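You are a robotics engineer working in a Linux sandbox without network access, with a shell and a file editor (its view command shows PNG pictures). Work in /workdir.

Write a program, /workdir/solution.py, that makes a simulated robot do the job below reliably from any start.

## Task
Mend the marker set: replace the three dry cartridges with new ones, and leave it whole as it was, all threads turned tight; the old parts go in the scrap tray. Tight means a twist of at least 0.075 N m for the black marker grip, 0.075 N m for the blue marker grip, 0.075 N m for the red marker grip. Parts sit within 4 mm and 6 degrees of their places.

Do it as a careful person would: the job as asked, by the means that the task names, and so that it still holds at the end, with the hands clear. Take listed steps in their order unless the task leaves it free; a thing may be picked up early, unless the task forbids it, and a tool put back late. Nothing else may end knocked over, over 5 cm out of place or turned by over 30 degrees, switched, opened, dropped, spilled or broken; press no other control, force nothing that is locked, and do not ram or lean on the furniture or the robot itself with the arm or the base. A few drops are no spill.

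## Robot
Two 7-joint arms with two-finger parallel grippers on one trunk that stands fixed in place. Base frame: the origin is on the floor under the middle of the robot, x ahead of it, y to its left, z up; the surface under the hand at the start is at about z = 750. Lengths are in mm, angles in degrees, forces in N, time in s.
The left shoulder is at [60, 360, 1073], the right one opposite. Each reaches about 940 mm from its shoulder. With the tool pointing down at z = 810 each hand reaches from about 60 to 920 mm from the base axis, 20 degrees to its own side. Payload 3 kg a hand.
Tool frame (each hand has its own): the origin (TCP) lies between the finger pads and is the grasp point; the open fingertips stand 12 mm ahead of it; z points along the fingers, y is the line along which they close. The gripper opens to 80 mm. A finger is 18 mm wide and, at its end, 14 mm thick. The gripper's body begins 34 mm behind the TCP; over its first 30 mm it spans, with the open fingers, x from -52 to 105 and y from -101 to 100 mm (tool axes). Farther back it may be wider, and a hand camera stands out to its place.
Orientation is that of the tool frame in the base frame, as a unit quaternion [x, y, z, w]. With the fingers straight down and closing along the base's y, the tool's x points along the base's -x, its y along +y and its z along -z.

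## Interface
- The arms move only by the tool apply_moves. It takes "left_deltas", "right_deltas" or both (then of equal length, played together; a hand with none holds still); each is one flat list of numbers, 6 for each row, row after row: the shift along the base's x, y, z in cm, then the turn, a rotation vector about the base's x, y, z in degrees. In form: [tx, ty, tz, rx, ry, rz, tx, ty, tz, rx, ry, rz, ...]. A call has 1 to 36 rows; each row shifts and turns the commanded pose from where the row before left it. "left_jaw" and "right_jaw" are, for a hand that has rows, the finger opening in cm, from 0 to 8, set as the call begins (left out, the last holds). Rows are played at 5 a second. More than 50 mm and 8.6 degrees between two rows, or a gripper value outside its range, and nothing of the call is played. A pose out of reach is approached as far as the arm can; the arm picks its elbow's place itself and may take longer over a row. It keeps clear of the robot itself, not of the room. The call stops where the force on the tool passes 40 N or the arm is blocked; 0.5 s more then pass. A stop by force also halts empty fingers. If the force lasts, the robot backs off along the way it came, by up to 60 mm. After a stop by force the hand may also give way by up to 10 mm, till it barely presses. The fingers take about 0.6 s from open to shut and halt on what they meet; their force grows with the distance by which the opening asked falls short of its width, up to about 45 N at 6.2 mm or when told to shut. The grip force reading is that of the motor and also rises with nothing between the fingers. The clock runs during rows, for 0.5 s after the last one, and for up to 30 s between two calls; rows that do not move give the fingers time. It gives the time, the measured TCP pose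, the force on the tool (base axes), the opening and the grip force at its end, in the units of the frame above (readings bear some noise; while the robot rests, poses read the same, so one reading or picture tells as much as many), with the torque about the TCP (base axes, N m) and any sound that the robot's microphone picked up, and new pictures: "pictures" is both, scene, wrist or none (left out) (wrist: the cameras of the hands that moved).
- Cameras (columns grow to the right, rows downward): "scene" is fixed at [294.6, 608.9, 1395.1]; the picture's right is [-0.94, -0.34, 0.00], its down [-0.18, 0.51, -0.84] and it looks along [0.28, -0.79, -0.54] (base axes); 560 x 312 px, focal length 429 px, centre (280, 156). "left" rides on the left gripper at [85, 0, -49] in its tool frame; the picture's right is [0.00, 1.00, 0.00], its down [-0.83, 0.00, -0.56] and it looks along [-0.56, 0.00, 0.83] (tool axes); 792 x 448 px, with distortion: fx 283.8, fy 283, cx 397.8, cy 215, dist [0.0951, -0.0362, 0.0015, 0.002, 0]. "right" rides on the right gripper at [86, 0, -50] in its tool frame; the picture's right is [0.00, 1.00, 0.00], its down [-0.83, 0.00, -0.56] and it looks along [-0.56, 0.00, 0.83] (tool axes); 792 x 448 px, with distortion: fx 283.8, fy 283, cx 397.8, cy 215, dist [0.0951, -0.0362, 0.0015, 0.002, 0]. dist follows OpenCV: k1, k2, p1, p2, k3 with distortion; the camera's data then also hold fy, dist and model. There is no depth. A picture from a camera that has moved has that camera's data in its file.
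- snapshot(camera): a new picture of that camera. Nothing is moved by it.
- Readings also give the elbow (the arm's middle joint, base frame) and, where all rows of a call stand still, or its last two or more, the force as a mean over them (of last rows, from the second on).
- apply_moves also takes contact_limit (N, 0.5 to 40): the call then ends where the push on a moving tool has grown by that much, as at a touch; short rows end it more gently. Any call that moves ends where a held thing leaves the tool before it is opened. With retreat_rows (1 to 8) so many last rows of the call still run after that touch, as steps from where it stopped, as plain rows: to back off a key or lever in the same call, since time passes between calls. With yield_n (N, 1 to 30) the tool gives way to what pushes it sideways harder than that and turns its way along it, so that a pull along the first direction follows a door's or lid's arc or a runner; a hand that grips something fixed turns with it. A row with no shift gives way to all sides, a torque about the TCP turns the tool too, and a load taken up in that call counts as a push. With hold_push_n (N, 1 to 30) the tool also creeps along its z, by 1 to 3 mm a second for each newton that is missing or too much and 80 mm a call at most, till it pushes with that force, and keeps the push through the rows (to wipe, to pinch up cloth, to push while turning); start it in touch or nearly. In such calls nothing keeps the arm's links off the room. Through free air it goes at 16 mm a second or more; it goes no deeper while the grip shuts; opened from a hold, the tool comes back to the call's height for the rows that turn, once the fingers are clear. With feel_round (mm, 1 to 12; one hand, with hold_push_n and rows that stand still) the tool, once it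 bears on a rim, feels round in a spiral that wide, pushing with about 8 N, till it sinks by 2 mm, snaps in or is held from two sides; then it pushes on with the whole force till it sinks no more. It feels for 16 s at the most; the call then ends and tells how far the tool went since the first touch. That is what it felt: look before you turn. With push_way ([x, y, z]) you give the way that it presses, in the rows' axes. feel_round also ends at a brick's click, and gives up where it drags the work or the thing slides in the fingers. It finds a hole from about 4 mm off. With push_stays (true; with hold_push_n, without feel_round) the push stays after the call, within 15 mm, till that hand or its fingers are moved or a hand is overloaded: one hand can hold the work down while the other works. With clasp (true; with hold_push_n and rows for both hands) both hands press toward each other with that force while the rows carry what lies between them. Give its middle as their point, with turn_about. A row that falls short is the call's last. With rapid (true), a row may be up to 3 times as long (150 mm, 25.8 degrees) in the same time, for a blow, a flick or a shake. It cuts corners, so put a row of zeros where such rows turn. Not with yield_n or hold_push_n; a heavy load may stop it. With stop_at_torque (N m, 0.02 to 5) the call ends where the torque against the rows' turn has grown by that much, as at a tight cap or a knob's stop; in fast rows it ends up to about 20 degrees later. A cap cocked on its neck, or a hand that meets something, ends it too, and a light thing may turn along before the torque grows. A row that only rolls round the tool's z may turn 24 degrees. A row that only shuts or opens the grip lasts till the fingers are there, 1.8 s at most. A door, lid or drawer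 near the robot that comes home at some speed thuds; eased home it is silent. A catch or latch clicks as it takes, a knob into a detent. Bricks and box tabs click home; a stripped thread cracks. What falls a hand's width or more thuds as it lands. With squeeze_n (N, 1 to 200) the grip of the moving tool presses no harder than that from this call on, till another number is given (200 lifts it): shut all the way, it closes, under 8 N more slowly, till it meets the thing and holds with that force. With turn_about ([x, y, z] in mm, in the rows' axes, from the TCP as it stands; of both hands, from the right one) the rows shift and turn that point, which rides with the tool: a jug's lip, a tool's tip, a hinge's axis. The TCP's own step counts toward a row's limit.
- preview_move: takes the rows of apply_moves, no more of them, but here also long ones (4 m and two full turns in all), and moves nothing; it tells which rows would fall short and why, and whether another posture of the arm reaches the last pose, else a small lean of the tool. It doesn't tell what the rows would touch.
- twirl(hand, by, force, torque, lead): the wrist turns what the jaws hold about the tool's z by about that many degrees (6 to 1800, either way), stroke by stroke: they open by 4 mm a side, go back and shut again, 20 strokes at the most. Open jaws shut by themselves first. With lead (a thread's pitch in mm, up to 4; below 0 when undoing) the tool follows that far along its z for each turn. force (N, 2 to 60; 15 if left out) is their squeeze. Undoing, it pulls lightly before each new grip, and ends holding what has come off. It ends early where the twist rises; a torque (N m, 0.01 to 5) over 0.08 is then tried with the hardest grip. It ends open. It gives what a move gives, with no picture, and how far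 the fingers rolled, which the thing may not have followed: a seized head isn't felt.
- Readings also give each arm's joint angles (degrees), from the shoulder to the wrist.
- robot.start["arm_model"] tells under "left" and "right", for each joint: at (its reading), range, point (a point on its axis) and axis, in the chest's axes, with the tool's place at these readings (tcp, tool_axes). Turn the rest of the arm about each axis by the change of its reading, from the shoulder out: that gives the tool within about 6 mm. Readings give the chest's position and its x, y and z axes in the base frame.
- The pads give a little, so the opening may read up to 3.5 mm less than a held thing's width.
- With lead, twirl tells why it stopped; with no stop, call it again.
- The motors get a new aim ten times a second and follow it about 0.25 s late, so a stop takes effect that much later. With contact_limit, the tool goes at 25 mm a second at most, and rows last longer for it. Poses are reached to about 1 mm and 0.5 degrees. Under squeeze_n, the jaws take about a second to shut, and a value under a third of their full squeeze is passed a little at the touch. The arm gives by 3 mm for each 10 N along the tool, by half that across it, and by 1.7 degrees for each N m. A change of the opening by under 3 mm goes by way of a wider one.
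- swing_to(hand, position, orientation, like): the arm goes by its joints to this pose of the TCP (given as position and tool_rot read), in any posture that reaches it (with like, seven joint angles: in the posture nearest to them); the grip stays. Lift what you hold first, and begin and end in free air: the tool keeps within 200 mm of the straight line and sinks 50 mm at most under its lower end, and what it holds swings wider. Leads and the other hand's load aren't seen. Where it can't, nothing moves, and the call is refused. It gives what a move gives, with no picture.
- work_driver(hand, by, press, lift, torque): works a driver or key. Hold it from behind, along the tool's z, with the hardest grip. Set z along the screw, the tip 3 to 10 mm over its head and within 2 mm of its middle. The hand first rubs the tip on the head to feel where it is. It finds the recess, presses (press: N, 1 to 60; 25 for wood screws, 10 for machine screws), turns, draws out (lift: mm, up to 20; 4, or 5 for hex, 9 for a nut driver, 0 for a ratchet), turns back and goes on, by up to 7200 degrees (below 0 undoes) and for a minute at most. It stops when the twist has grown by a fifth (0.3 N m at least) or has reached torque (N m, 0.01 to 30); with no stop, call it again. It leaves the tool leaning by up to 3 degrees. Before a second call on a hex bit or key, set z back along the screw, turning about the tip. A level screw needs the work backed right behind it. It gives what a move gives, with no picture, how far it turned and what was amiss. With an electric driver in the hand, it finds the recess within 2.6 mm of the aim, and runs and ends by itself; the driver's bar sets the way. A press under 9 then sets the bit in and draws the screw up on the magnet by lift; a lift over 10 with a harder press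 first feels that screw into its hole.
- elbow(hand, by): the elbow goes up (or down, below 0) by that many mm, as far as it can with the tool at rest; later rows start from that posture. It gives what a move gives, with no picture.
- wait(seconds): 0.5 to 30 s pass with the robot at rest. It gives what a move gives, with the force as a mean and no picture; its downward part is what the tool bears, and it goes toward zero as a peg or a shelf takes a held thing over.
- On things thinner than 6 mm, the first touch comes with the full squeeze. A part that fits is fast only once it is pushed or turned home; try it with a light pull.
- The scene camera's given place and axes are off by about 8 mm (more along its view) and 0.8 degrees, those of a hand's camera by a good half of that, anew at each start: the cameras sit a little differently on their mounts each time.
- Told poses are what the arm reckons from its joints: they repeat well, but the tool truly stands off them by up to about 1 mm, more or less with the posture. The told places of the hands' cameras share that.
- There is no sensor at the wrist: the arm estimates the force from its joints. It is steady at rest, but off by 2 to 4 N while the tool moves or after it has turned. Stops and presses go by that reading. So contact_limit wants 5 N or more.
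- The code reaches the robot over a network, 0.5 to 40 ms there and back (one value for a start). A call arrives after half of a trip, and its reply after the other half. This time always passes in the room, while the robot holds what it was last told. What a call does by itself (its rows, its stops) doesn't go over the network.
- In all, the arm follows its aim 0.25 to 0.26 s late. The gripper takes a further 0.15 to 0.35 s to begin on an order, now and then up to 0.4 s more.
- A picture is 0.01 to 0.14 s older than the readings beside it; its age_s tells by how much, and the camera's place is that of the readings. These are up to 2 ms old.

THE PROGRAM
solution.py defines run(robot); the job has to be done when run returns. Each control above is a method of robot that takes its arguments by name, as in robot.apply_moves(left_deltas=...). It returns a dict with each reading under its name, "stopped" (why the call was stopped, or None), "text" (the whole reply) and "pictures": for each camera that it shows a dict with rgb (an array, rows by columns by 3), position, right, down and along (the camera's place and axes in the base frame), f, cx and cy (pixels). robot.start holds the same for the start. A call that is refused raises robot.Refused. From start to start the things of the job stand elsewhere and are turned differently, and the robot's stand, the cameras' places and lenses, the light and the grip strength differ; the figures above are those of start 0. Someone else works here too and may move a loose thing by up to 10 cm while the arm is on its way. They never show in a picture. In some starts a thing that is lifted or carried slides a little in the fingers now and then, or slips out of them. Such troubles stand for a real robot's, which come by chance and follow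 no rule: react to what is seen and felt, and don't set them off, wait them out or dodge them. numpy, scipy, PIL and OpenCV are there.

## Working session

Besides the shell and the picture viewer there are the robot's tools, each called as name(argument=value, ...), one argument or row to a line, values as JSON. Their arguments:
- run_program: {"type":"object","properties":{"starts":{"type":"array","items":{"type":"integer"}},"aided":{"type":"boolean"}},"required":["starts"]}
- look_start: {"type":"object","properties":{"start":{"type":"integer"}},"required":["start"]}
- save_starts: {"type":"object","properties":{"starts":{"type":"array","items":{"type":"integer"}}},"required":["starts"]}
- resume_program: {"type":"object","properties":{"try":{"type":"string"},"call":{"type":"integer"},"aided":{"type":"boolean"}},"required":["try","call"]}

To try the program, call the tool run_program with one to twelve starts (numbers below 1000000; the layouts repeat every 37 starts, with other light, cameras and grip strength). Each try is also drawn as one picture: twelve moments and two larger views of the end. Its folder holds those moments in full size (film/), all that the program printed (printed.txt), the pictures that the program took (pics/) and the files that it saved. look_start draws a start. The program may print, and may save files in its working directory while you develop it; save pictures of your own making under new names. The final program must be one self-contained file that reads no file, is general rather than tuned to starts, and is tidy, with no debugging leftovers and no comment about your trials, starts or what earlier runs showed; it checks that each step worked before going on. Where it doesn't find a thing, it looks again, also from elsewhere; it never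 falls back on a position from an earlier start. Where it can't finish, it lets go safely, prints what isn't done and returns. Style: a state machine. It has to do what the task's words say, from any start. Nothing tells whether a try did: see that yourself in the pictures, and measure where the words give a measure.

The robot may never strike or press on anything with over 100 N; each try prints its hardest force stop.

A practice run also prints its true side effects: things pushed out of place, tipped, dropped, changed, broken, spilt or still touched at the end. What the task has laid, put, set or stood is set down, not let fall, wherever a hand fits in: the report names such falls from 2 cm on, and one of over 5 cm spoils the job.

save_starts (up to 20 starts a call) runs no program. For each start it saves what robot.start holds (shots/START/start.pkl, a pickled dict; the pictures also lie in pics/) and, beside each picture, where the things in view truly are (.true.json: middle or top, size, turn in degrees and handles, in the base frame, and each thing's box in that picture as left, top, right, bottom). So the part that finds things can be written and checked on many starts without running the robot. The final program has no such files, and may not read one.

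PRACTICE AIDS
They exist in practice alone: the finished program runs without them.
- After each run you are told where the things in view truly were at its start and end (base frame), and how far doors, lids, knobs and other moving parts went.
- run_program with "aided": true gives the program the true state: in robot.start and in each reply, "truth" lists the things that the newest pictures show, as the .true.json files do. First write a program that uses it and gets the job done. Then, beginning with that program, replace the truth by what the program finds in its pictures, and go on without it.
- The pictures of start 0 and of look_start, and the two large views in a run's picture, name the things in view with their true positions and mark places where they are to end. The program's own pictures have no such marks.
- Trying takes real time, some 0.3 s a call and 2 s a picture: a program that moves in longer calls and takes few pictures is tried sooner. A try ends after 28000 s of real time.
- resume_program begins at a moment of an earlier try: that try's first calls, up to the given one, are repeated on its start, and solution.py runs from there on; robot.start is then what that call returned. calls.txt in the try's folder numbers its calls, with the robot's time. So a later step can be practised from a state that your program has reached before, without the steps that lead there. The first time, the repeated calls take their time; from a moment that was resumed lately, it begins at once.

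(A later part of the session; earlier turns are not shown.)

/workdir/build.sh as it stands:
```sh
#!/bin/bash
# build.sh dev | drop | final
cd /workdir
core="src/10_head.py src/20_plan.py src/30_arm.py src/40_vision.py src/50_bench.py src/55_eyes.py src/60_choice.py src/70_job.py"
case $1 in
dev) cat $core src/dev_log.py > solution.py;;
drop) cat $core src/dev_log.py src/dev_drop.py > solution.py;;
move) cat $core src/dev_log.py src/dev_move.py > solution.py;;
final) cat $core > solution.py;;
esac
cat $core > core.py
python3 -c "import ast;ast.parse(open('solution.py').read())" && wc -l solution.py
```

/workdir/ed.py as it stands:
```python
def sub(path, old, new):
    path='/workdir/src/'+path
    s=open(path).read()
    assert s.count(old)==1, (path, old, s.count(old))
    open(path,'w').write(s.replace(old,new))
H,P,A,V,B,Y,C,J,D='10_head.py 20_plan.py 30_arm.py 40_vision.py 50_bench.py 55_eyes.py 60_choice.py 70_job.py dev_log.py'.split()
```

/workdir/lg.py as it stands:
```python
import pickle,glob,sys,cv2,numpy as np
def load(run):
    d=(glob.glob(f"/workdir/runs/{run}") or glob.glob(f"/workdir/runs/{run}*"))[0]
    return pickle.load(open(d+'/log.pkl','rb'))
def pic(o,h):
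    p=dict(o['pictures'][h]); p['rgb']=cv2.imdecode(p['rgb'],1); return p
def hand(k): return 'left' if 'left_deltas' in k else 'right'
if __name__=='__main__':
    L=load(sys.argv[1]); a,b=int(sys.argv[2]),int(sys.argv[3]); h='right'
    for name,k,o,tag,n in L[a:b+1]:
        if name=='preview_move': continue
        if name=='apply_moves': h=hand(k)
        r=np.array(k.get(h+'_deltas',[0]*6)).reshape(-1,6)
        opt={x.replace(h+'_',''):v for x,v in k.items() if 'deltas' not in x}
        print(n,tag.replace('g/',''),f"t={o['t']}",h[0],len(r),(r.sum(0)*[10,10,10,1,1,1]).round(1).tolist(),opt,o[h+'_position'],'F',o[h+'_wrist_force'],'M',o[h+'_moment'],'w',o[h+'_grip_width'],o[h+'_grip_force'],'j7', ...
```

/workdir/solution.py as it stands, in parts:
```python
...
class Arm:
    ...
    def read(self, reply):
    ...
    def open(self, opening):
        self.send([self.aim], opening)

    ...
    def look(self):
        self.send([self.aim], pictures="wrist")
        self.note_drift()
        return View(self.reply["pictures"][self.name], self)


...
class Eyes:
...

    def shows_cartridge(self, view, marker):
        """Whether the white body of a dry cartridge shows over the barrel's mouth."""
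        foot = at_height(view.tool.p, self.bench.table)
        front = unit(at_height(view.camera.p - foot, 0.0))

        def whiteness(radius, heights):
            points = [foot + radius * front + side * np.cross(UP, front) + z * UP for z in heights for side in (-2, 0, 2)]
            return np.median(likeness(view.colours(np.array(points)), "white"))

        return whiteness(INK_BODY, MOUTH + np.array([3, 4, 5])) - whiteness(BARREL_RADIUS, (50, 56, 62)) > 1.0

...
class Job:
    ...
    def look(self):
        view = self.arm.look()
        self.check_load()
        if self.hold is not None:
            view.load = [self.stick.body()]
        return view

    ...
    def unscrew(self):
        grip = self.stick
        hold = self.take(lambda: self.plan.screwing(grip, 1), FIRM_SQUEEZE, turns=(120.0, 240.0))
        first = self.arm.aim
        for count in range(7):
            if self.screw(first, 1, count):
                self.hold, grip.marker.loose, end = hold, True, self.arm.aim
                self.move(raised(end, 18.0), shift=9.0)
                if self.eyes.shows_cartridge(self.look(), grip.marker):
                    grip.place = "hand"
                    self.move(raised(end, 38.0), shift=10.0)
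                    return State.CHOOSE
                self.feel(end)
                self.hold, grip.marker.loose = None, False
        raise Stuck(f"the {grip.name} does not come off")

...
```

run_program(
  starts=[94,96,99,100,127,130],
  aided=true,
)

```text
start 94: the program ran to its end; ended at 881 s after 518 calls; force stops 0; side effects: none; picture: runs/023_start94/film.png
truly, at the start (base frame, mm): black marker barrel middle [629.0, 53.0, 792.0], turned -90.0 degrees; ink cartridge middle [769.0, 35.0, 802.0], turned -69.0 degrees; blue marker barrel middle [629.0, -5.0, 792.0], turned -90.0 degrees; ink cartridge middle [738.0, 115.0, 802.0], turned -69.0 degrees; red marker barrel middle [629.0, -63.0, 792.0], turned -90.0 degrees; ink cartridge middle [753.0, 75.0, 802.0], turned -69.0 degrees; black marker grip middle [629.0, 53.0, 854.0], turned -90.0 degrees; black marker cap middle [629.0, 53.0, 876.0], turned -90.0 degrees; blue marker grip middle [629.0, -5.0, 854.0], turned -90.0 degrees; blue marker cap middle [629.0, -5.0, 876.0], turned -90.0 degrees; red marker grip middle [629.0, -63.0, 854.0], turned -90.0 degrees; red marker cap middle [629.0, -63.0, 876.0], turned -90.0 degrees; scrap tray top [730.0, -122.0, 754.0], turned -97.0 degrees; scrap tray middle [730.0, -122.0, 761.0], turned -97.0 degrees; refill holder middle [625.0, -5.0, 767.0], turned -90.0 degrees; cartridge holder middle [766.0, 80.0, 765.0], turned -69.0 degrees
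truly, at the end (base frame, mm): black marker barrel middle [629.0, 53.0, 792.0], turned -90.0 degrees; blue marker barrel middle [629.0, -5.0, 792.0], turned -92.0 degrees; red marker barrel middle [628.0, -63.0, 792.0], turned -89.0 degrees; ink cartridge middle [628.0, -64.0, 806.0], turned -66.0 degrees; black marker grip middle [629.0, 53.0, 854.0], turned -105.0 degrees; black marker cap middle [629.0, 53.0, 876.0], turned -105.0 degrees; blue marker grip middle [629.0, -5.0, 854.0], turned 165.0 degrees; blue marker cap middle [629.0, -5.0, 876.0], turned 165.0 degrees; red marker grip middle [628.0, -63.0, 854.0], turned 86.0 degrees; red marker cap middle [628.0, -63.0, 876.0], turned 86.0 degrees; dry cartridge middle [714.0, -117.0, 760.0], turned 175.0 degrees; dry cartridge middle [738.0, -122.0, 760.0], turned 173.0 degrees; dry cartridge middle [754.0, -120.0, 760.0], turned 173.0 degrees; scrap tray top [730.0, -120.0, 754.0], turned -97.0 degrees
truly, parts that move: pen tin lid turns from 0 (shut) to 172 (open) degrees: -0 at the start, -0 to -0 on the way, -0 at the end
SURV.#0 UNSC.blag#41 <SHIFT holder [-41.  66.] -1> unscrew: the black grip is not where it should be
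RECO.blag#50 UNSC.blag#61 PARK.blag#84 UNSC.blug#98 PARK.blug#124 <SHIFT holder [10. 99.] 20> park: the holder is not where it was
RECO.blug#130 PARK.blug#140 UNSC.redg#154 PARK.redg#177 FETC.blad#191 SCRA.blad#200 FETC.blud#211 <SHIFT holder [-3.  8.] 1> SCRA.blud#222 <SHIFT tray [  1. -64.] 5> scrap: the tray is not where it was
RECO.blud#225 SCRA.blud#235 FETC.redd#246 SCRA.redd#254 FETC.blan#265 INSE.blan#276 FETC.blun#285 INSE.blun#293 FETC.redn#304 <SHIFT block [11. 15.] -19> fetch: the new red cartridge is not where it should be
RECO.redn#308 FETC.redn#319 INSE.redn#327 FETC.blag#336 <SHIFT grip [-100.   -3.] 0> fetch: the black grip is not where it should be
RECO.blag#342 FETC.blag#352 FIT.blag#359 TIGH.blag#368 FETC.blug#400 FIT.blug#409 TIGH.blug#418 FETC.redg#446 FIT.redg#455 <SHIFT holder [-8. 70.] -12> fit: the holder is not where it was
RECO.redg#458 FIT.redg#468 TIGH.redg#477 INSP.#507 red marker: mended
blue marker: mended
black marker: mended
calls 518 robot time 881.1 real 1412 cpu 92

start 96: the program ran to its end; ended at 818 s after 505 calls; force stops 0; side effects: none; picture: runs/023_start96/film.png
truly, at the start (base frame, mm): black marker barrel middle [579.0, 3.0, 792.0], turned -90.0 degrees; ink cartridge middle [701.0, 5.0, 802.0], turned -77.0 degrees; blue marker barrel middle [579.0, -55.0, 792.0], turned -90.0 degrees; ink cartridge middle [681.0, 89.0, 802.0], turned -77.0 degrees; red marker barrel middle [579.0, -113.0, 792.0], turned -90.0 degrees; ink cartridge middle [691.0, 47.0, 802.0], turned -77.0 degrees; black marker grip middle [579.0, 3.0, 854.0], turned -90.0 degrees; black marker cap middle [579.0, 3.0, 876.0], turned -90.0 degrees; blue marker grip middle [579.0, -55.0, 854.0], turned -90.0 degrees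; blue marker cap middle [579.0, -55.0, 876.0], turned -90.0 degrees; red marker grip middle [579.0, -113.0, 854.0], turned -90.0 degrees; red marker cap middle [579.0, -113.0, 876.0], turned -90.0 degrees; scrap tray top [671.0, -214.0, 754.0], turned -91.0 degrees; refill holder middle [575.0, -55.0, 767.0], turned -90.0 degrees; scrap tray middle [671.0, -214.0, 761.0], turned -91.0 degrees; cartridge holder middle [705.0, 51.0, 765.0], turned -77.0 degrees
truly, at the end (base frame, mm): black marker barrel middle [579.0, 3.0, 792.0], turned -90.0 degrees; blue marker barrel middle [579.0, -55.0, 792.0], turned -90.0 degrees; red marker barrel middle [578.0, -113.0, 792.0], turned -92.0 degrees; ink cartridge middle [578.0, -113.0, 806.0], turned -86.0 degrees; black marker grip middle [579.0, 3.0, 854.0], turned -123.0 degrees; black marker cap middle [579.0, 3.0, 876.0], turned -123.0 degrees; blue marker grip middle [579.0, -55.0, 854.0], turned 66.0 degrees; blue marker cap middle [579.0, -55.0, 876.0], turned 66.0 degrees; red marker grip middle [578.0, -113.0, 854.0], turned 34.0 degrees; red marker cap middle [578.0, -113.0, 876.0], turned 34.0 degrees; dry cartridge middle [662.0, -213.0, 760.0], turned 179.0 degrees; dry cartridge middle [698.0, -212.0, 760.0], turned 179.0 degrees; dry cartridge middle [643.0, -209.0, 760.0], turned -180.0 degrees; scrap tray top [671.0, -214.0, 754.0], turned -91.0 degrees; scrap tray middle [671.0, -214.0, 761.0], turned -91.0 degrees; pen tin lid middle [775.0, 420.0, 626.0], turned to -0.0 degrees (shut 0.0, open 172.0)
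truly, parts that move: pen tin lid turns from 0 (shut) to 172 (open) degrees: -0 at the start, -0 to -0 on the way, -0 at the end
SURV.#0 UNSC.blag#41 PARK.blag#65 <SHIFT holder [18.  1.] 10> park: the holder is not where it was
RECO.blag#71 PARK.blag#81 UNSC.blug#95 PARK.blug#121 UNSC.redg#135 PARK.redg#159 FETC.blad#173 SCRA.blad#182 <SHIFT tray [-79. -61.] 14> scrap: the tray is not where it was
RECO.blad#185 SCRA.blad#195 FETC.blud#206 SCRA.blud#214 FETC.redd#225 SCRA.redd#233 FETC.blan#244 <SHIFT block [ 97. -25.] 6> fetch: the new black cartridge is not where it should be
RECO.blan#248 FETC.blan#260 INSE.blan#268 FETC.blun#277 INSE.blun#289 FETC.redn#298 INSE.redn#306 FETC.blag#315 <SHIFT grip [-2. 13.] 0> fetch: the black grip is not where it should be
RECO.blag#322 FETC.blag#334 FIT.blag#342 TIGH.blag#351 FETC.blug#384 FIT.blug#391 TIGH.blug#400 FETC.redg#431 FIT.redg#441 <SHIFT holder [-16.   7.] -8> fit: the holder is not where it was
RECO.redg#444 FIT.redg#454 TIGH.redg#463 INSP.#494 red marker: mended
blue marker: mended
black marker: mended
calls 505 robot time 818.1 real 1330 cpu 61

start 99: the program ran to its end; ended at 865 s after 523 calls; force stops 0; side effects: none; picture: runs/023_start99/film.png
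truly, at the start (base frame, mm): black marker barrel middle [729.0, 53.0, 792.0], turned -90.0 degrees; ink cartridge middle [792.0, 57.0, 802.0], turned -99.0 degrees; blue marker barrel middle [729.0, -5.0, 792.0], turned -90.0 degrees; ink cartridge middle [806.0, 141.0, 802.0], turned -99.0 degrees; red marker barrel middle [729.0, -63.0, 792.0], turned -90.0 degrees; ink cartridge middle [799.0, 99.0, 802.0], turned -99.0 degrees; black marker grip middle [729.0, 53.0, 854.0], turned -90.0 degrees; black marker cap middle [729.0, 53.0, 876.0], turned -90.0 degrees; blue marker grip middle [729.0, -5.0, 854.0], turned -90.0 degrees; blue marker cap middle [729.0, -5.0, 876.0], turned -90.0 degrees; red marker grip middle [729.0, -63.0, 854.0], turned -90.0 degrees; red marker cap middle [729.0, -63.0, 876.0], turned -90.0 degrees; scrap tray top [850.0, -163.0, 754.0], turned -74.0 degrees; scrap tray middle [850.0, -163.0, 761.0], turned -74.0 degrees; refill holder middle [725.0, -5.0, 767.0], turned -90.0 degrees
truly, at the end (base frame, mm): black marker barrel middle [729.0, 53.0, 792.0], turned -91.0 degrees; blue marker barrel middle [729.0, -5.0, 792.0], turned -90.0 degrees; ink cartridge middle [729.0, -6.0, 806.0], turned -80.0 degrees; red marker barrel middle [729.0, -63.0, 792.0], turned -89.0 degrees; ink cartridge middle [729.0, -63.0, 806.0], turned -132.0 degrees; black marker grip middle [729.0, 53.0, 854.0], turned -69.0 degrees; black marker cap middle [729.0, 53.0, 876.0], turned -69.0 degrees; blue marker grip middle [729.0, -5.0, 854.0], turned 137.0 degrees; blue marker cap middle [729.0, -5.0, 876.0], turned 137.0 degrees; red marker grip middle [729.0, -63.0, 854.0], turned 165.0 degrees; red marker cap middle [729.0, -63.0, 876.0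], turned 165.0 degrees; dry cartridge middle [845.0, -179.0, 760.0], turned 45.0 degrees; dry cartridge middle [853.0, -164.0, 760.0], turned -134.0 degrees; dry cartridge middle [863.0, -151.0, 760.0], turned 44.0 degrees; scrap tray top [851.0, -163.0, 754.0], turned -74.0 degrees
SURV.#0 UNSC.blag#40 PARK.blag#64 UNSC.blug#78 <SHIFT holder [-96. -29.] -13> unscrew: the blue grip is not where it should be
RECO.blug#89 UNSC.blug#99 PARK.blug#123 UNSC.redg#137 PARK.redg#160 FETC.blad#174 SCRA.blad#182 FETC.blud#195 <SHIFT holder [ -8. -15.] 0> fetch: the dry blue cartridge is not where it should be
RECO.blud#199 FETC.blud#210 SCRA.blud#219 <SHIFT tray [11. 77.] 15> scrap: the tray is not where it was
RECO.blud#222 SCRA.blud#232 FETC.redd#243 SCRA.redd#251 FETC.blan#262 INSE.blan#273 <SHIFT holder [ 9. -1.] 15> insert: the holder is not where it was
RECO.blan#276 INSE.blan#286 FETC.blun#295 INSE.blun#303 FETC.redn#312 <SHIFT block [ 72. -34.] -13> fetch: the new red cartridge is not where it should be
RECO.redn#316 FETC.redn#327   #335 t=524.7 red.new:fetch/move stopped in row 3 (left hand): the held thing left the tool; the commanded pose is now the   p=[800.3, 99.6, 887.5] w=0.0
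fetch: the new red cartridge has slipped out of the fingers
RECO.redn#335 [found new red cartridge block mid [800. 101. 803.] axis [0.0, 0.0, 1.0]] FETC.redn#346 INSE.redn#354 FETC.blag#363 FIT.blag#371 TIGH.blag#380 FETC.blug#408 FIT.blug#418 TIGH.blug#427 FETC.redg#455 <SHIFT grip [  9. -83.] 0> fetch: the red grip is not where it should be
RECO.redg#458 FETC.redg#468 FIT.redg#475 TIGH.redg#484 INSP.#512 red marker: mended
blue marker: mended
black marker: mended
calls 523 robot time 864.8 real 1378 cpu 87

start 100: the program ran to its end; ended at 820 s after 502 calls; force stops 0; side effects: none; picture: runs/023_start100/film.png
truly, at the start (base frame, mm): black marker barrel middle [729.0, 53.0, 792.0], turned -90.0 degrees; ink cartridge middle [814.0, 57.0, 802.0], turned -78.0 degrees; blue marker barrel middle [729.0, -5.0, 792.0], turned -90.0 degrees; ink cartridge middle [795.0, 141.0, 802.0], turned -78.0 degrees; red marker barrel middle [729.0, -63.0, 792.0], turned -90.0 degrees; ink cartridge middle [805.0, 99.0, 802.0], turned -78.0 degrees; black marker grip middle [729.0, 53.0, 854.0], turned -90.0 degrees; black marker cap middle [729.0, 53.0, 876.0], turned -90.0 degrees; blue marker grip middle [729.0, -5.0, 854.0], turned -90.0 degrees; blue marker cap middle [729.0, -5.0, 876.0], turned -90.0 degrees; red marker grip middle [729.0, -63.0, 854.0], turned -90.0 degrees; red marker cap middle [729.0, -63.0, 876.0], turned -90.0 degrees; scrap tray top [813.0, -174.0, 754.0], turned -90.0 degrees
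truly, at the end (base frame, mm): black marker barrel middle [730.0, 53.0, 792.0], turned -90.0 degrees; blue marker barrel middle [728.0, -5.0, 792.0], turned -91.0 degrees; ink cartridge middle [727.0, -5.0, 806.0], turned -79.0 degrees; red marker barrel middle [726.0, -64.0, 792.0], turned -92.0 degrees; ink cartridge middle [726.0, -63.0, 806.0], turned -81.0 degrees; black marker grip middle [730.0, 53.0, 854.0], turned -70.0 degrees; black marker cap middle [730.0, 53.0, 876.0], turned -70.0 degrees; blue marker grip middle [728.0, -5.0, 854.0], turned 156.0 degrees; blue marker cap middle [728.0, -5.0, 876.0], turned 156.0 degrees; red marker grip middle [726.0, -64.0, 854.0], turned 165.0 degrees; red marker cap middle [726.0, -64.0, 876.0], turned 165.0 degrees; dry cartridge middle [803.0, -174.0, 760.0], turned 180.0 degrees; dry cartridge middle [836.0, -178.0, 760.0], turned 165.0 degrees; dry cartridge middle [781.0, -168.0, 760.0], turned 179.0 degrees; scrap tray top [813.0, -172.0, 754.0], turned -90.0 degrees
SURV.#0 UNSC.blag#40 <SHIFT holder [ -3. -12.] 7> unscrew: the black grip is not where it should be
RECO.blag#49 UNSC.blag#59 PARK.blag#82 UNSC.blug#96 PARK.blug#122 UNSC.redg#136 PARK.redg#159 FETC.blad#173 SCRA.blad#181 <SHIFT tray [81. 58.] -20> scrap: no hand can reach a pose to scrap the dry black cartridge
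RECO.blad#181 SCRA.blad#192 FETC.blud#203 SCRA.blud#211 FETC.redd#222 <SHIFT holder [-12.   3.] -15> fetch: the dry red cartridge is not where it should be
RECO.redd#226 FETC.redd#238 SCRA.redd#246 FETC.blan#257 INSE.blan#268 <SHIFT holder [24. -2.] 8> insert: the holder is not where it was
RECO.blan#271 INSE.blan#281 FETC.blun#290 INSE.blun#298 FETC.redn#307 <SHIFT block [ 14. -10.] -17> fetch: the new red cartridge is not where it should be
RECO.redn#311 FETC.redn#322 INSE.redn#330 FETC.blag#339 FIT.blag#347 TIGH.blag#356 FETC.blug#384 FIT.blug#394 TIGH.blug#403 FETC.redg#431 <SHIFT grip [-22.  13.] 0> FIT.redg#441 <SHIFT holder [-93. -37.] 18> fit: the holder is not where it was
RECO.redg#444 FIT.redg#454 TIGH.redg#463 INSP.#491 red marker: mended
blue marker: mended
black marker: mended
calls 502 robot time 819.9 real 1295 cpu 63

start 127: the program ran to its end; ended at 840 s after 512 calls; force stops 0; side effects: none; picture: runs/023_start127/film.png
truly, at the start (base frame, mm): black marker barrel middle [729.0, 53.0, 792.0], turned -90.0 degrees; ink cartridge middle [802.0, 69.0, 802.0], turned -90.0 degrees; blue marker barrel middle [729.0, -5.0, 792.0], turned -90.0 degrees; ink cartridge middle [802.0, 155.0, 802.0], turned -90.0 degrees; red marker barrel middle [729.0, -63.0, 792.0], turned -90.0 degrees; ink cartridge middle [802.0, 112.0, 802.0], turned -90.0 degrees; black marker grip middle [729.0, 53.0, 854.0], turned -90.0 degrees; black marker cap middle [729.0, 53.0, 876.0], turned -90.0 degrees; blue marker grip middle [729.0, -5.0, 854.0], turned -90.0 degrees; blue marker cap middle [729.0, -5.0, 876.0], turned -90.0 degrees; red marker grip middle [729.0, -63.0, 854.0], turned -90.0 degrees; red marker cap middle [729.0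, -63.0, 876.0], turned -90.0 degrees; scrap tray top [843.0, -87.0, 754.0], turned 60.0 degrees; cartridge holder middle [816.0, 112.0, 765.0], turned -90.0 degrees; refill holder middle [725.0, -5.0, 767.0], turned -90.0 degrees
truly, at the end (base frame, mm): black marker barrel middle [729.0, 52.0, 792.0], turned -90.0 degrees; blue marker barrel middle [729.0, -5.0, 792.0], turned -89.0 degrees; ink cartridge middle [729.0, -5.0, 806.0], turned -81.0 degrees; red marker barrel middle [729.0, -63.0, 792.0], turned -89.0 degrees; ink cartridge middle [729.0, -63.0, 806.0], turned -100.0 degrees; black marker grip middle [729.0, 52.0, 854.0], turned -62.0 degrees; black marker cap middle [729.0, 52.0, 876.0], turned -62.0 degrees; blue marker grip middle [729.0, -5.0, 854.0], turned 155.0 degrees; blue marker cap middle [729.0, -5.0, 876.0], turned 155.0 degrees; red marker grip middle [729.0, -63.0, 854.0], turned 170.0 degrees; red marker cap middle [729.0, -63.0, 876.0], turned 170.0 degrees; dry cartridge middle [868.0, -107.0, 760.0], turned 137.0 degrees; dry cartridge middle [813.0, -76.0, 760.0], turned -18.0 degrees; dry cartridge middle [835.0, -81.0, 760.0], turned 161.0 degrees; scrap tray top [844.0, -86.0, 754.0], turned 60.0 degrees
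SURV.#0 UNSC.blag#40 PARK.blag#64 UNSC.blug#78 PARK.blug#104 UNSC.redg#118 <SHIFT holder [ 4. 15.] 9> unscrew: the red grip is not where it should be
RECO.redg#126 UNSC.redg#136 PARK.redg#159 FETC.blad#173 SCRA.blad#181 FETC.blud#192 <SHIFT holder [ 9. 27.] -2> fetch: the dry blue cartridge is not where it should be
RECO.blud#196 FETC.blud#207 SCRA.blud#215 FETC.redd#226 SCRA.redd#234 <SHIFT tray [11. -1.] -10> scrap: the tray is not where it was
RECO.redd#237 SCRA.redd#247 FETC.blan#258 INSE.blan#269 <SHIFT holder [ 5. 10.] 5> insert: the holder is not where it was
RECO.blan#272 INSE.blan#282 FETC.blun#291 <SHIFT block [39. 41.] -18> fetch: the new blue cartridge is not where it should be
RECO.blun#295 FETC.blun#307 INSE.blun#315 FETC.redn#324 INSE.redn#332 FETC.blag#341 FIT.blag#349 TIGH.blag#358 FETC.blug#386 FIT.blug#396 <SHIFT holder [-13.  26.] -9> fit: the holder is not where it was
RECO.blug#399 FIT.blug#409 TIGH.blug#418 FETC.redg#446 <SHIFT grip [-20.  71.] 0> fetch: the red grip is not where it should be
RECO.redg#449 FETC.redg#459 FIT.redg#466 TIGH.redg#473 INSP.#501 red marker: mended
blue marker: mended
black marker: mended
calls 512 robot time 840.4 real 1324 cpu 83

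start 130: the program ran to its end; ended at 869 s after 516 calls; force stops 0; side effects: none; picture: runs/023_start130/film.png
truly, at the start (base frame, mm): black marker barrel middle [729.0, 153.0, 792.0], turned -90.0 degrees; ink cartridge middle [843.0, 147.0, 802.0], turned -77.0 degrees; blue marker barrel middle [729.0, 95.0, 792.0], turned -90.0 degrees; ink cartridge middle [824.0, 231.0, 802.0], turned -77.0 degrees; red marker barrel middle [729.0, 37.0, 792.0], turned -90.0 degrees; ink cartridge middle [834.0, 189.0, 802.0], turned -77.0 degrees; black marker grip middle [729.0, 153.0, 854.0], turned -90.0 degrees; black marker cap middle [729.0, 153.0, 876.0], turned -90.0 degrees; blue marker grip middle [729.0, 95.0, 854.0], turned -90.0 degrees; blue marker cap middle [729.0, 95.0, 876.0], turned -90.0 degrees; red marker grip middle [729.0, 37.0, 854.0], turned -90.0 degrees; red marker cap middle [729.0, 37.0, 876.0], turned -90.0 degrees; scrap tray top [838.0, -47.0, 754.0], turned -83.0 degrees; refill holder middle [725.0, 95.0, 767.0], turned -90.0 degrees
truly, at the end (base frame, mm): black marker barrel middle [730.0, 153.0, 792.0], turned -90.0 degrees; blue marker barrel middle [729.0, 95.0, 792.0], turned -93.0 degrees; red marker barrel middle [727.0, 37.0, 792.0], turned -89.0 degrees; black marker grip middle [730.0, 153.0, 854.0], turned -72.0 degrees; black marker cap middle [730.0, 153.0, 876.0], turned -72.0 degrees; blue marker grip middle [729.0, 95.0, 854.0], turned -174.0 degrees; blue marker cap middle [729.0, 95.0, 876.0], turned -174.0 degrees; red marker grip middle [727.0, 37.0, 854.0], turned 46.0 degrees; red marker cap middle [727.0, 37.0, 876.0], turned 46.0 degrees; dry cartridge middle [838.0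, -46.0, 760.0], turned 159.0 degrees; dry cartridge middle [824.0, -36.0, 760.0], turned 157.0 degrees; dry cartridge middle [850.0, -52.0, 760.0], turned 158.0 degrees; scrap tray top [839.0, -46.0, 754.0], turned -83.0 degrees
SURV.#0 UNSC.blag#40 <SHIFT holder [-64. -77.] -18> unscrew: the black grip is not where it should be
RECO.blag#49 UNSC.blag#59 PARK.blag#82 UNSC.blug#96 PARK.blug#119 UNSC.redg#133 PARK.redg#157 FETC.blad#171 SCRA.blad#182 FETC.blud#193 SCRA.blud#201 FETC.redd#212 <SHIFT holder [ 9. -3.] -16> fetch: the dry red cartridge is not where it should be
RECO.redd#216 PPPPPPPPPPFETC.redd#243 SCRA.redd#251 <SHIFT tray [-18.  -2.] -15> scrap: the tray is not where it was
RECO.redd#254 PPPPPSCRA.redd#266 FETC.blan#278 INSE.blan#289 FETC.blun#298 INSE.blun#306 FETC.redn#315 <SHIFT block [87. 10.] 13> fetch: the new red cartridge is not where it should be
RECO.redn#319 FETC.redn#331 INSE.redn#339 FETC.blag#348 <SHIFT grip [ -3. -56.] 0> fetch: the black grip is not where it should be
RECO.blag#352 FETC.blag#362 FIT.blag#369 <SHIFT holder [14. 99.] -6> fit: the holder is not where it was
RECO.blag#372 FIT.blag#382 TIGH.blag#391 FETC.blug#419 FIT.blug#426 TIGH.blug#433 FETC.redg#461 FIT.redg#468 TIGH.redg#477 INSP.#505 red marker: mended
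blue marker: mended
black marker: mended
calls 516 robot time 869.2 real 1401 cpu 89
```

```bash
cd /workdir && python3 - <<'EOF'
import glob,os,numpy as np
from lg import *
for run in ('023_start100','023_start130','022_start100'):
    L=load(run); last=None
    for name,k,o,tag,n in L:
        if o.get('pictures') and o.get('truth'):
            d={t['name']:t for t in o['truth'] if 'centre' in t}
            if all(f'{c} marker barrel' in d for c in ('red','black')):
                cur=np.array([d[f'{c} marker barrel']['centre'][:2] for c in ('red','black')])
                if last is None or np.abs(cur-last).max()>=1: print(run,n,tag,cur.tolist())
                last=cur
EOF
python3 lg.py 023_start100 463 492 | cut -c1-250
```

```text
023_start100 0  [[729.0, -63.0], [729.0, 53.0]]
023_start100 384 black.grip:tighten/find/look [[728.0, -63.0], [730.0, 53.0]]
023_start100 466 red.grip:tighten/take/find/look [[728.0, -64.0], [730.0, 53.0]]
023_start100 491 red.grip:tighten/find/look [[726.0, -64.0], [730.0, 53.0]]
023_start130 0  [[729.0, 37.0], [729.0, 153.0]]
023_start130 461 blue.grip:tighten/find/look [[729.0, 37.0], [730.0, 153.0]]
023_start130 505 red.grip:tighten/find/look [[727.0, 37.0], [730.0, 153.0]]
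022_start100 0  [[729.0, -63.0], [729.0, 53.0]]
022_start100 531 red.grip:tighten/find/look [[728.0, -63.0], [729.0, 53.0]]
463 red.grip:fit/move t=746.5 r 2 [0.0, 0.0, 57.0, 0.0, 0.0, 0.0] {} [728.3, -63.5, 921.2] F [2.0, 0.5, 0.5] M [-0.08, 0.18, -0.07] w 33.1 0.1 j7 -16.9 
465 red.grip:tighten/take/_new_approach/approach/try_travel/move t=749.2 r 10 [-0.4, 0.5, 1.0, -0.1, -0.1, 159.0] {} [728.2, -62.4, 921.8] F [-0.7, 2.3, 1.0] M [-0.69, -0.12, -0.34] w 33.1 0.1 j7 -164.8 
466 red.grip:tighten/take/find/look t=749.9 r 1 [-0.3, -0.4, 0.6, 0.0, 0.0, -0.2] {'pictures': 'wrist'} [728.6, -63.3, 923.1] F [-1.6, 3.0, -0.5] M [-0.68, -0.22, -0.35] w 33.1 0.1 j7 -164.7 
467 red.grip:tighten/take/find/move t=751.7 r 6 [-0.5, 0.2, -0.3, 0.0, 0.1, -120.0] {} [727.8, -63.7, 921.9] F [-0.1, 0.1, 0.2] M [-0.32, 0.0, 0.07] w 33.1 0.1 j7 -52.6 
468 red.grip:tighten/take/find/look t=752.4 r 1 [0.0, 0.0, 0.0, 0.0, 0.0, 0.0] {'pictures': 'wrist'} [727.5, -63.0, 922.3] F [-0.8, 0.8, 1.2] M [-0.32, 0.08, -0.15] w 33.1 0.1 j7 -53.0 
469 red.grip:tighten/take/find/move t=754.2 r 6 [0.2, -0.0, 0.3, -0.1, 0.2, -119.8] {} [728.0, -63.4, 922.8] F [1.1, 0.7, -0.9] M [-0.05, 0.25, 0.27] w 33.1 0.2 j7 59.4 
470 red.grip:tighten/take/find/look t=754.9 r 1 [0.0, 0.0, 0.0, 0.0, 0.0, 0.0] {'pictures': 'wrist'} [727.7, -62.8, 922.8] F [2.6, 0.8, -0.4] M [-0.09, 0.37, 0.55] w 33.1 0.0 j7 58.9 
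471 red.grip:tighten/take/find/move t=757.7 r 11 [0.1, -0.2, -0.1, -0.0, -0.1, 239.9] {} [728.2, -63.3, 923.2] F [0.9, 0.9, -0.8] M [-0.63, -0.02, -0.29] w 33.1 0.0 j7 -165.8 
472 red.grip:tighten/take/move t=758.7 r 1 [0.1, -0.5, -8.0, 0.0, 0.0, 0.0] {} [727.2, -63.6, 914.9] F [0.2, 2.1, 1.9] M [-0.58, 0.16, -0.26] w 33.1 0.0 j7 -165.2 
473 red.grip:tighten/take/feel t=761.2 r 5 [0.0, 0.0, -50.0, 0.0, 0.0, 0.0] {'contact_limit': 5} [727.5, -63.6, 864.5] F [-1.6, -2.5, -3.1] M [0.19, -0.27, 0.07] w 33.1 0.0 j7 -164.4 
474 red.grip:tighten/take t=762.5 r 2 [0.0, 0.0, 0.0, 0.0, 0.0, 0.0] {'squeeze_n': 22.0, 'jaw': 0.0} [727.5, -63.6, 864.6] F [-1.3, -2.6, -2.8] M [0.25, -0.19, 0.11] w 21.7 23.5 j7 -164.4 
475 red.grip:tighten/screw t=765.5 r 12 [0.0, 0.0, -1.4, 0.0, 0.0, -260.0] {} [728.3, -63.7, 863.7] F [2.6, -1.2, -2.0] M [1.01, -0.08, 0.65] w 21.3 23.0 j7 74.9 
476 red.grip:tighten/screw t=767.1 r 1 [0.0, 0.0, 0.0, 0.0, 0.0, 0.0] {'jaw': 3.3} [728.1, -63.5, 863.7] F [1.2, -1.5, -0.7] M [0.65, 0.1, 0.73] w 33.4 0.1 j7 74.8 
477 red.grip:tighten/screw t=770.1 r 12 [0.0, 0.0, 0.0, 0.0, 0.0, 260.0] {} [728.2, -63.8, 863.6] F [0.4, -1.9, -1.5] M [0.15, -0.03, 0.08] w 33.4 0.1 j7 -164.3 
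478 red.grip:tighten/screw t=771.4 r 2 [0.0, 0.0, 0.0, 0.0, 0.0, 0.0] {'squeeze_n': 22.0, 'jaw': 0.0} [728.2, -63.9, 863.6] F [-0.4, -1.5, -0.6] M [0.25, -0.25, -0.1] w 21.3 23.2 j7 -164.2 
479 red.grip:tighten/screw t=774.5 r 12 [0.0, 0.0, -1.4, 0.0, 0.0, -260.0] {} [728.2, -63.6, 862.6] F [1.7, -0.4, -1.3] M [0.81, -0.37, 0.71] w 21.3 23.5 j7 74.8 
480 red.grip:tighten/screw t=775.9 r 1 [0.0, 0.0, 0.0, 0.0, 0.0, 0.0] {'jaw': 3.3} [728.2, -63.6, 862.5] F [-1.0, -0.5, -1.4] M [0.46, -0.12, 0.69] w 33.1 0.1 j7 74.9 
481 red.grip:tighten/screw t=778.8 r 12 [0.0, 0.0, 0.0, 0.0, 0.0, 260.0] {} [728.2, -63.2, 862.2] F [-0.4, -0.1, -0.2] M [0.03, -0.36, -0.21] w 33.1 0.1 j7 -164.4 
482 red.grip:tighten/screw t=780.1 r 2 [0.0, 0.0, 0.0, 0.0, 0.0, 0.0] {'squeeze_n': 22.0, 'jaw': 0.0} [728.2, -63.7, 862.1] F [-0.6, -0.5, -1.3] M [0.24, -0.22, -0.16] w 21.3 23.3 j7 -164.2 
483 red.grip:tighten/screw t=783.1 r 12 [0.0, 0.0, -1.2, 0.0, 0.0, -260.0] {} [727.8, -64.3, 861.0] F [-1.5, -4.3, -2.4] M [0.72, 0.04, 0.86] w 21.3 23.3 j7 75.0 
484 red.grip:tighten t=784.5 r 1 [0.0, 0.0, 0.0, 0.0, 0.0, 0.0] {'jaw': 3.3} [727.9, -64.0, 861.0] F [1.0, -2.1, -3.1] M [0.86, 0.09, 0.77] w 33.1 0.0 j7 74.9 
485 red.grip:tighten t=786.3 r 6 [0.0, 0.0, 0.0, 0.0, 0.0, 130.0] {} [727.4, -63.6, 861.1] F [-2.7, -0.9, -1.0] M [0.32, -0.4, 0.12] w 33.1 0.2 j7 -45.1 
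486 red.grip:tighten t=799.1 r 1 [0, 0, 0, 0, 0, 0] {'hand': 'right', 'by': 200, 'force': 20.0, 'torque': 0.1275, 'lead': 2.0} [728.2, -62.8, 860.9] F [-0.1, -1.4, -1.1] M [0.43, -0.24, 0.22] w 34.2 0.2 j7 -27.3 STOP
487 red.grip:tighten t=801.2 r 2 [0.0, 0.0, 0.0, 0.0, 0.0, 0.0] {'squeeze_n': 7.0, 'jaw': 0.0} [728.2, -62.8, 860.8] F [0.0, -1.8, -1.1] M [0.45, -0.14, 0.2] w 21.7 7.4 j7 -27.3 
488 red.grip:tighten t=802.0 r 1 [0.0, 0.0, 0.0, 0.0, 0.0, 3.5] {} [728.2, -63.0, 860.8] F [-0.1, -0.3, -1.3] M [0.23, -0.19, 0.37] w 21.7 6.5 j7 -30.5 
489 red.grip:tighten t=803.1 r 1 [0.0, 0.0, 0.0, 0.0, 0.0, 0.0] {'jaw': 3.3} [728.2, -63.1, 860.8] F [-0.5, 0.1, -1.2] M [0.15, -0.26, 0.37] w 32.7 0.0 j7 -30.5 
490 red.grip:tighten/move t=804.0 r 2 [0.0, 0.0, 60.0, 0.0, 0.0, 0.0] {} [728.4, -62.8, 920.5] F [1.6, -1.4, -1.8] M [0.32, 0.18, 0.36] w 32.7 0.1 j7 -30.3 
491 red.grip:tighten/find/look t=804.8 r 1 [0.0, 0.0, 0.0, 0.0, 0.0, 0.0] {'pictures': 'wrist'} [728.3, -62.8, 921.0] F [1.4, -1.5, -1.7] M [0.44, 0.12, 0.28] w 32.7 0.1 j7 -30.3 
```

```bash
cd /workdir && ls runs/023_start100 runs/020_start50 | head -40; tail -5 runs/020_start50/calls.txt | cut -c1-300; python3 - <<'EOF'
import pickle,glob,os,numpy as np
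out=[]
for d in sorted(glob.glob('/workdir/runs/019_*')+glob.glob('/workdir/runs/02*')):
    from lg import load
    L=load(os.path.basename(d)); tag={n:t for _,_,_,t,n in L}
    T=[{t['name']:t for t in o['truth'] if 'centre' in t} for _,_,o,_,_ in L if o.get('pictures') and o.get('truth')]
    if not T: continue
    m=0
    for c in ('red','blue','black'):
        P=[t[f'{c} marker barrel']['centre'] for t in T if f'{c} marker barrel' in t]
        m=max(m,np.linalg.norm(np.subtract(P[0],P[-1])))
    out.append(round(m,1))
print(sorted(out))
EOF
```

```text
runs/020_start50:
calls.txt
film
film.png
fits.pkl
log.pkl
pics
printed.txt
search.pkl
solution.py

runs/023_start100:
calls.txt
film
film.png
fits.pkl
log.pkl
pics
printed.txt
search.pkl
solution.py
416 712.1 s preview_move
417 715.4 s apply_moves
418 716.1 s apply_moves
419 727.7 s preview_move
420 731.0 s apply_moves
[0, 0, 0, 0, 0, 0, 0, 0, np.float64(1.0), np.float64(1.0), np.float64(1.0), np.float64(1.0), np.float64(1.0), np.float64(1.0), np.float64(1.0), np.float64(1.0), np.float64(1.0), np.float64(1.0), np.float64(2.0), np.float64(2.0), np.float64(3.2), np.float64(95.5)]
```

```bash
cd /workdir && cp -r src src_023 && ./build.sh final && (python3 -m pyflakes solution.py 2>&1 || true) && python3 - <<'EOF'
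import ast,re,collections
src=open('/workdir/solution.py').read(); tree=ast.parse(src)
words=collections.Counter(re.findall(r'[A-Za-z_]\w*',src))
names=set()
for n in ast.walk(tree):
    if isinstance(n,(ast.FunctionDef,ast.ClassDef)): names.add(n.name)
    if isinstance(n,ast.Name) and isinstance(n.ctx,ast.Store): names.add(n.id)
    if isinstance(n,ast.Attribute) and isinstance(n.ctx,ast.Store): names.add(n.attr)
    if isinstance(n,ast.arg): names.add(n.arg)
    if isinstance(n,ast.alias): names.add(n.asname or n.name)
print('once:',[n for n in names if words[n]<2])
for f in ast.walk(tree):
    if isinstance(f,ast.FunctionDef):
        st={n.id for n in ast.walk(f) if isinstance(n,ast.Name) and isinstance(n.ctx,ast.Store)}|{a.arg for a in f.args.args}
        ld={n.id for n in ast.walk(f) if isinstance(n,ast.Name) and isinstance(n.ctx,ast.Load)}
        if st-ld-{'_','self'}: print(f.name,st-ld-{'_','self'})
print('longest',max(map(len,src.split('\n'))))
print([l for l in src.split('\n') if re.search(r'truth|pickle|open\(["\']|trial|debug|TODO|print\(',l)])
EOF
grep -n "^ *#" solution.py
```

```text
1720 solution.py
python3.13: No module named pyflakes
once: ['survey', 'recover', 'tighten', 'give_up', 'fetch', 'insert', 'inspect', 'unscrew']
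shows_cartridge {'marker'}
longest 138
['                print(f"{state.name.lower()}: {trouble}")', '            print(f"{marker.colour} marker: {\', \'.join(undone) or \'mended\'}")']
20:# Sizes of the parts.  Heights count from the table, or from the part's own foot.
31:# How the parts are held: the grip by its upper edge with the cap just under the palm, a cartridge near its top.
85:# ---------------------------------------------------------------------------------------------- reach and clearance
181:# ------------------------------------------------------------------------------------------------------------ the arms
319:# ------------------------------------------------------------------------------------------------- pictures and shapes
553:# ---------------------------------------------------------------------------------------------- what is on the table
706:# ------------------------------------------------------------------------------------------------- finding the things
778:    # ---- the holder with the markers, and the table
882:    # ---- the tray and the block of new cartridges
920:    # ---- grips and cartridges
1028:    # ---- what a hand holds
1055:# ------------------------------------------------------------------------------------------- choosing poses and routes
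1060:# The angles between fingers and stick at which it may be taken, each with a cost.
1293:# ------------------------------------------------------------------------------------------------------------- the job
1297:# Poses to look from, for the right hand: ahead of, left of and above the holder, then yaw and tilt.
1336:    # ---- moves that all states share
1532:    # ---- the states
```

```bash
cd /workdir && python3 - <<'EOF'
from ed import *
sub(Y,'def shows_cartridge(self, view, marker):','def shows_cartridge(self, view):')
sub(J,'self.eyes.shows_cartridge(self.look(), grip.marker)','self.eyes.shows_cartridge(self.look())')
EOF
./build.sh final && grep -n "shows_cartridge" solution.py && cp solution.py solution_final_024.py && md5sum solution.py
```

```text
1720 solution.py
871:    def shows_cartridge(self, view):
1574:                if self.eyes.shows_cartridge(self.look()):
fe444789cdb4b4057b5003f6d5a8b700  solution.py
```

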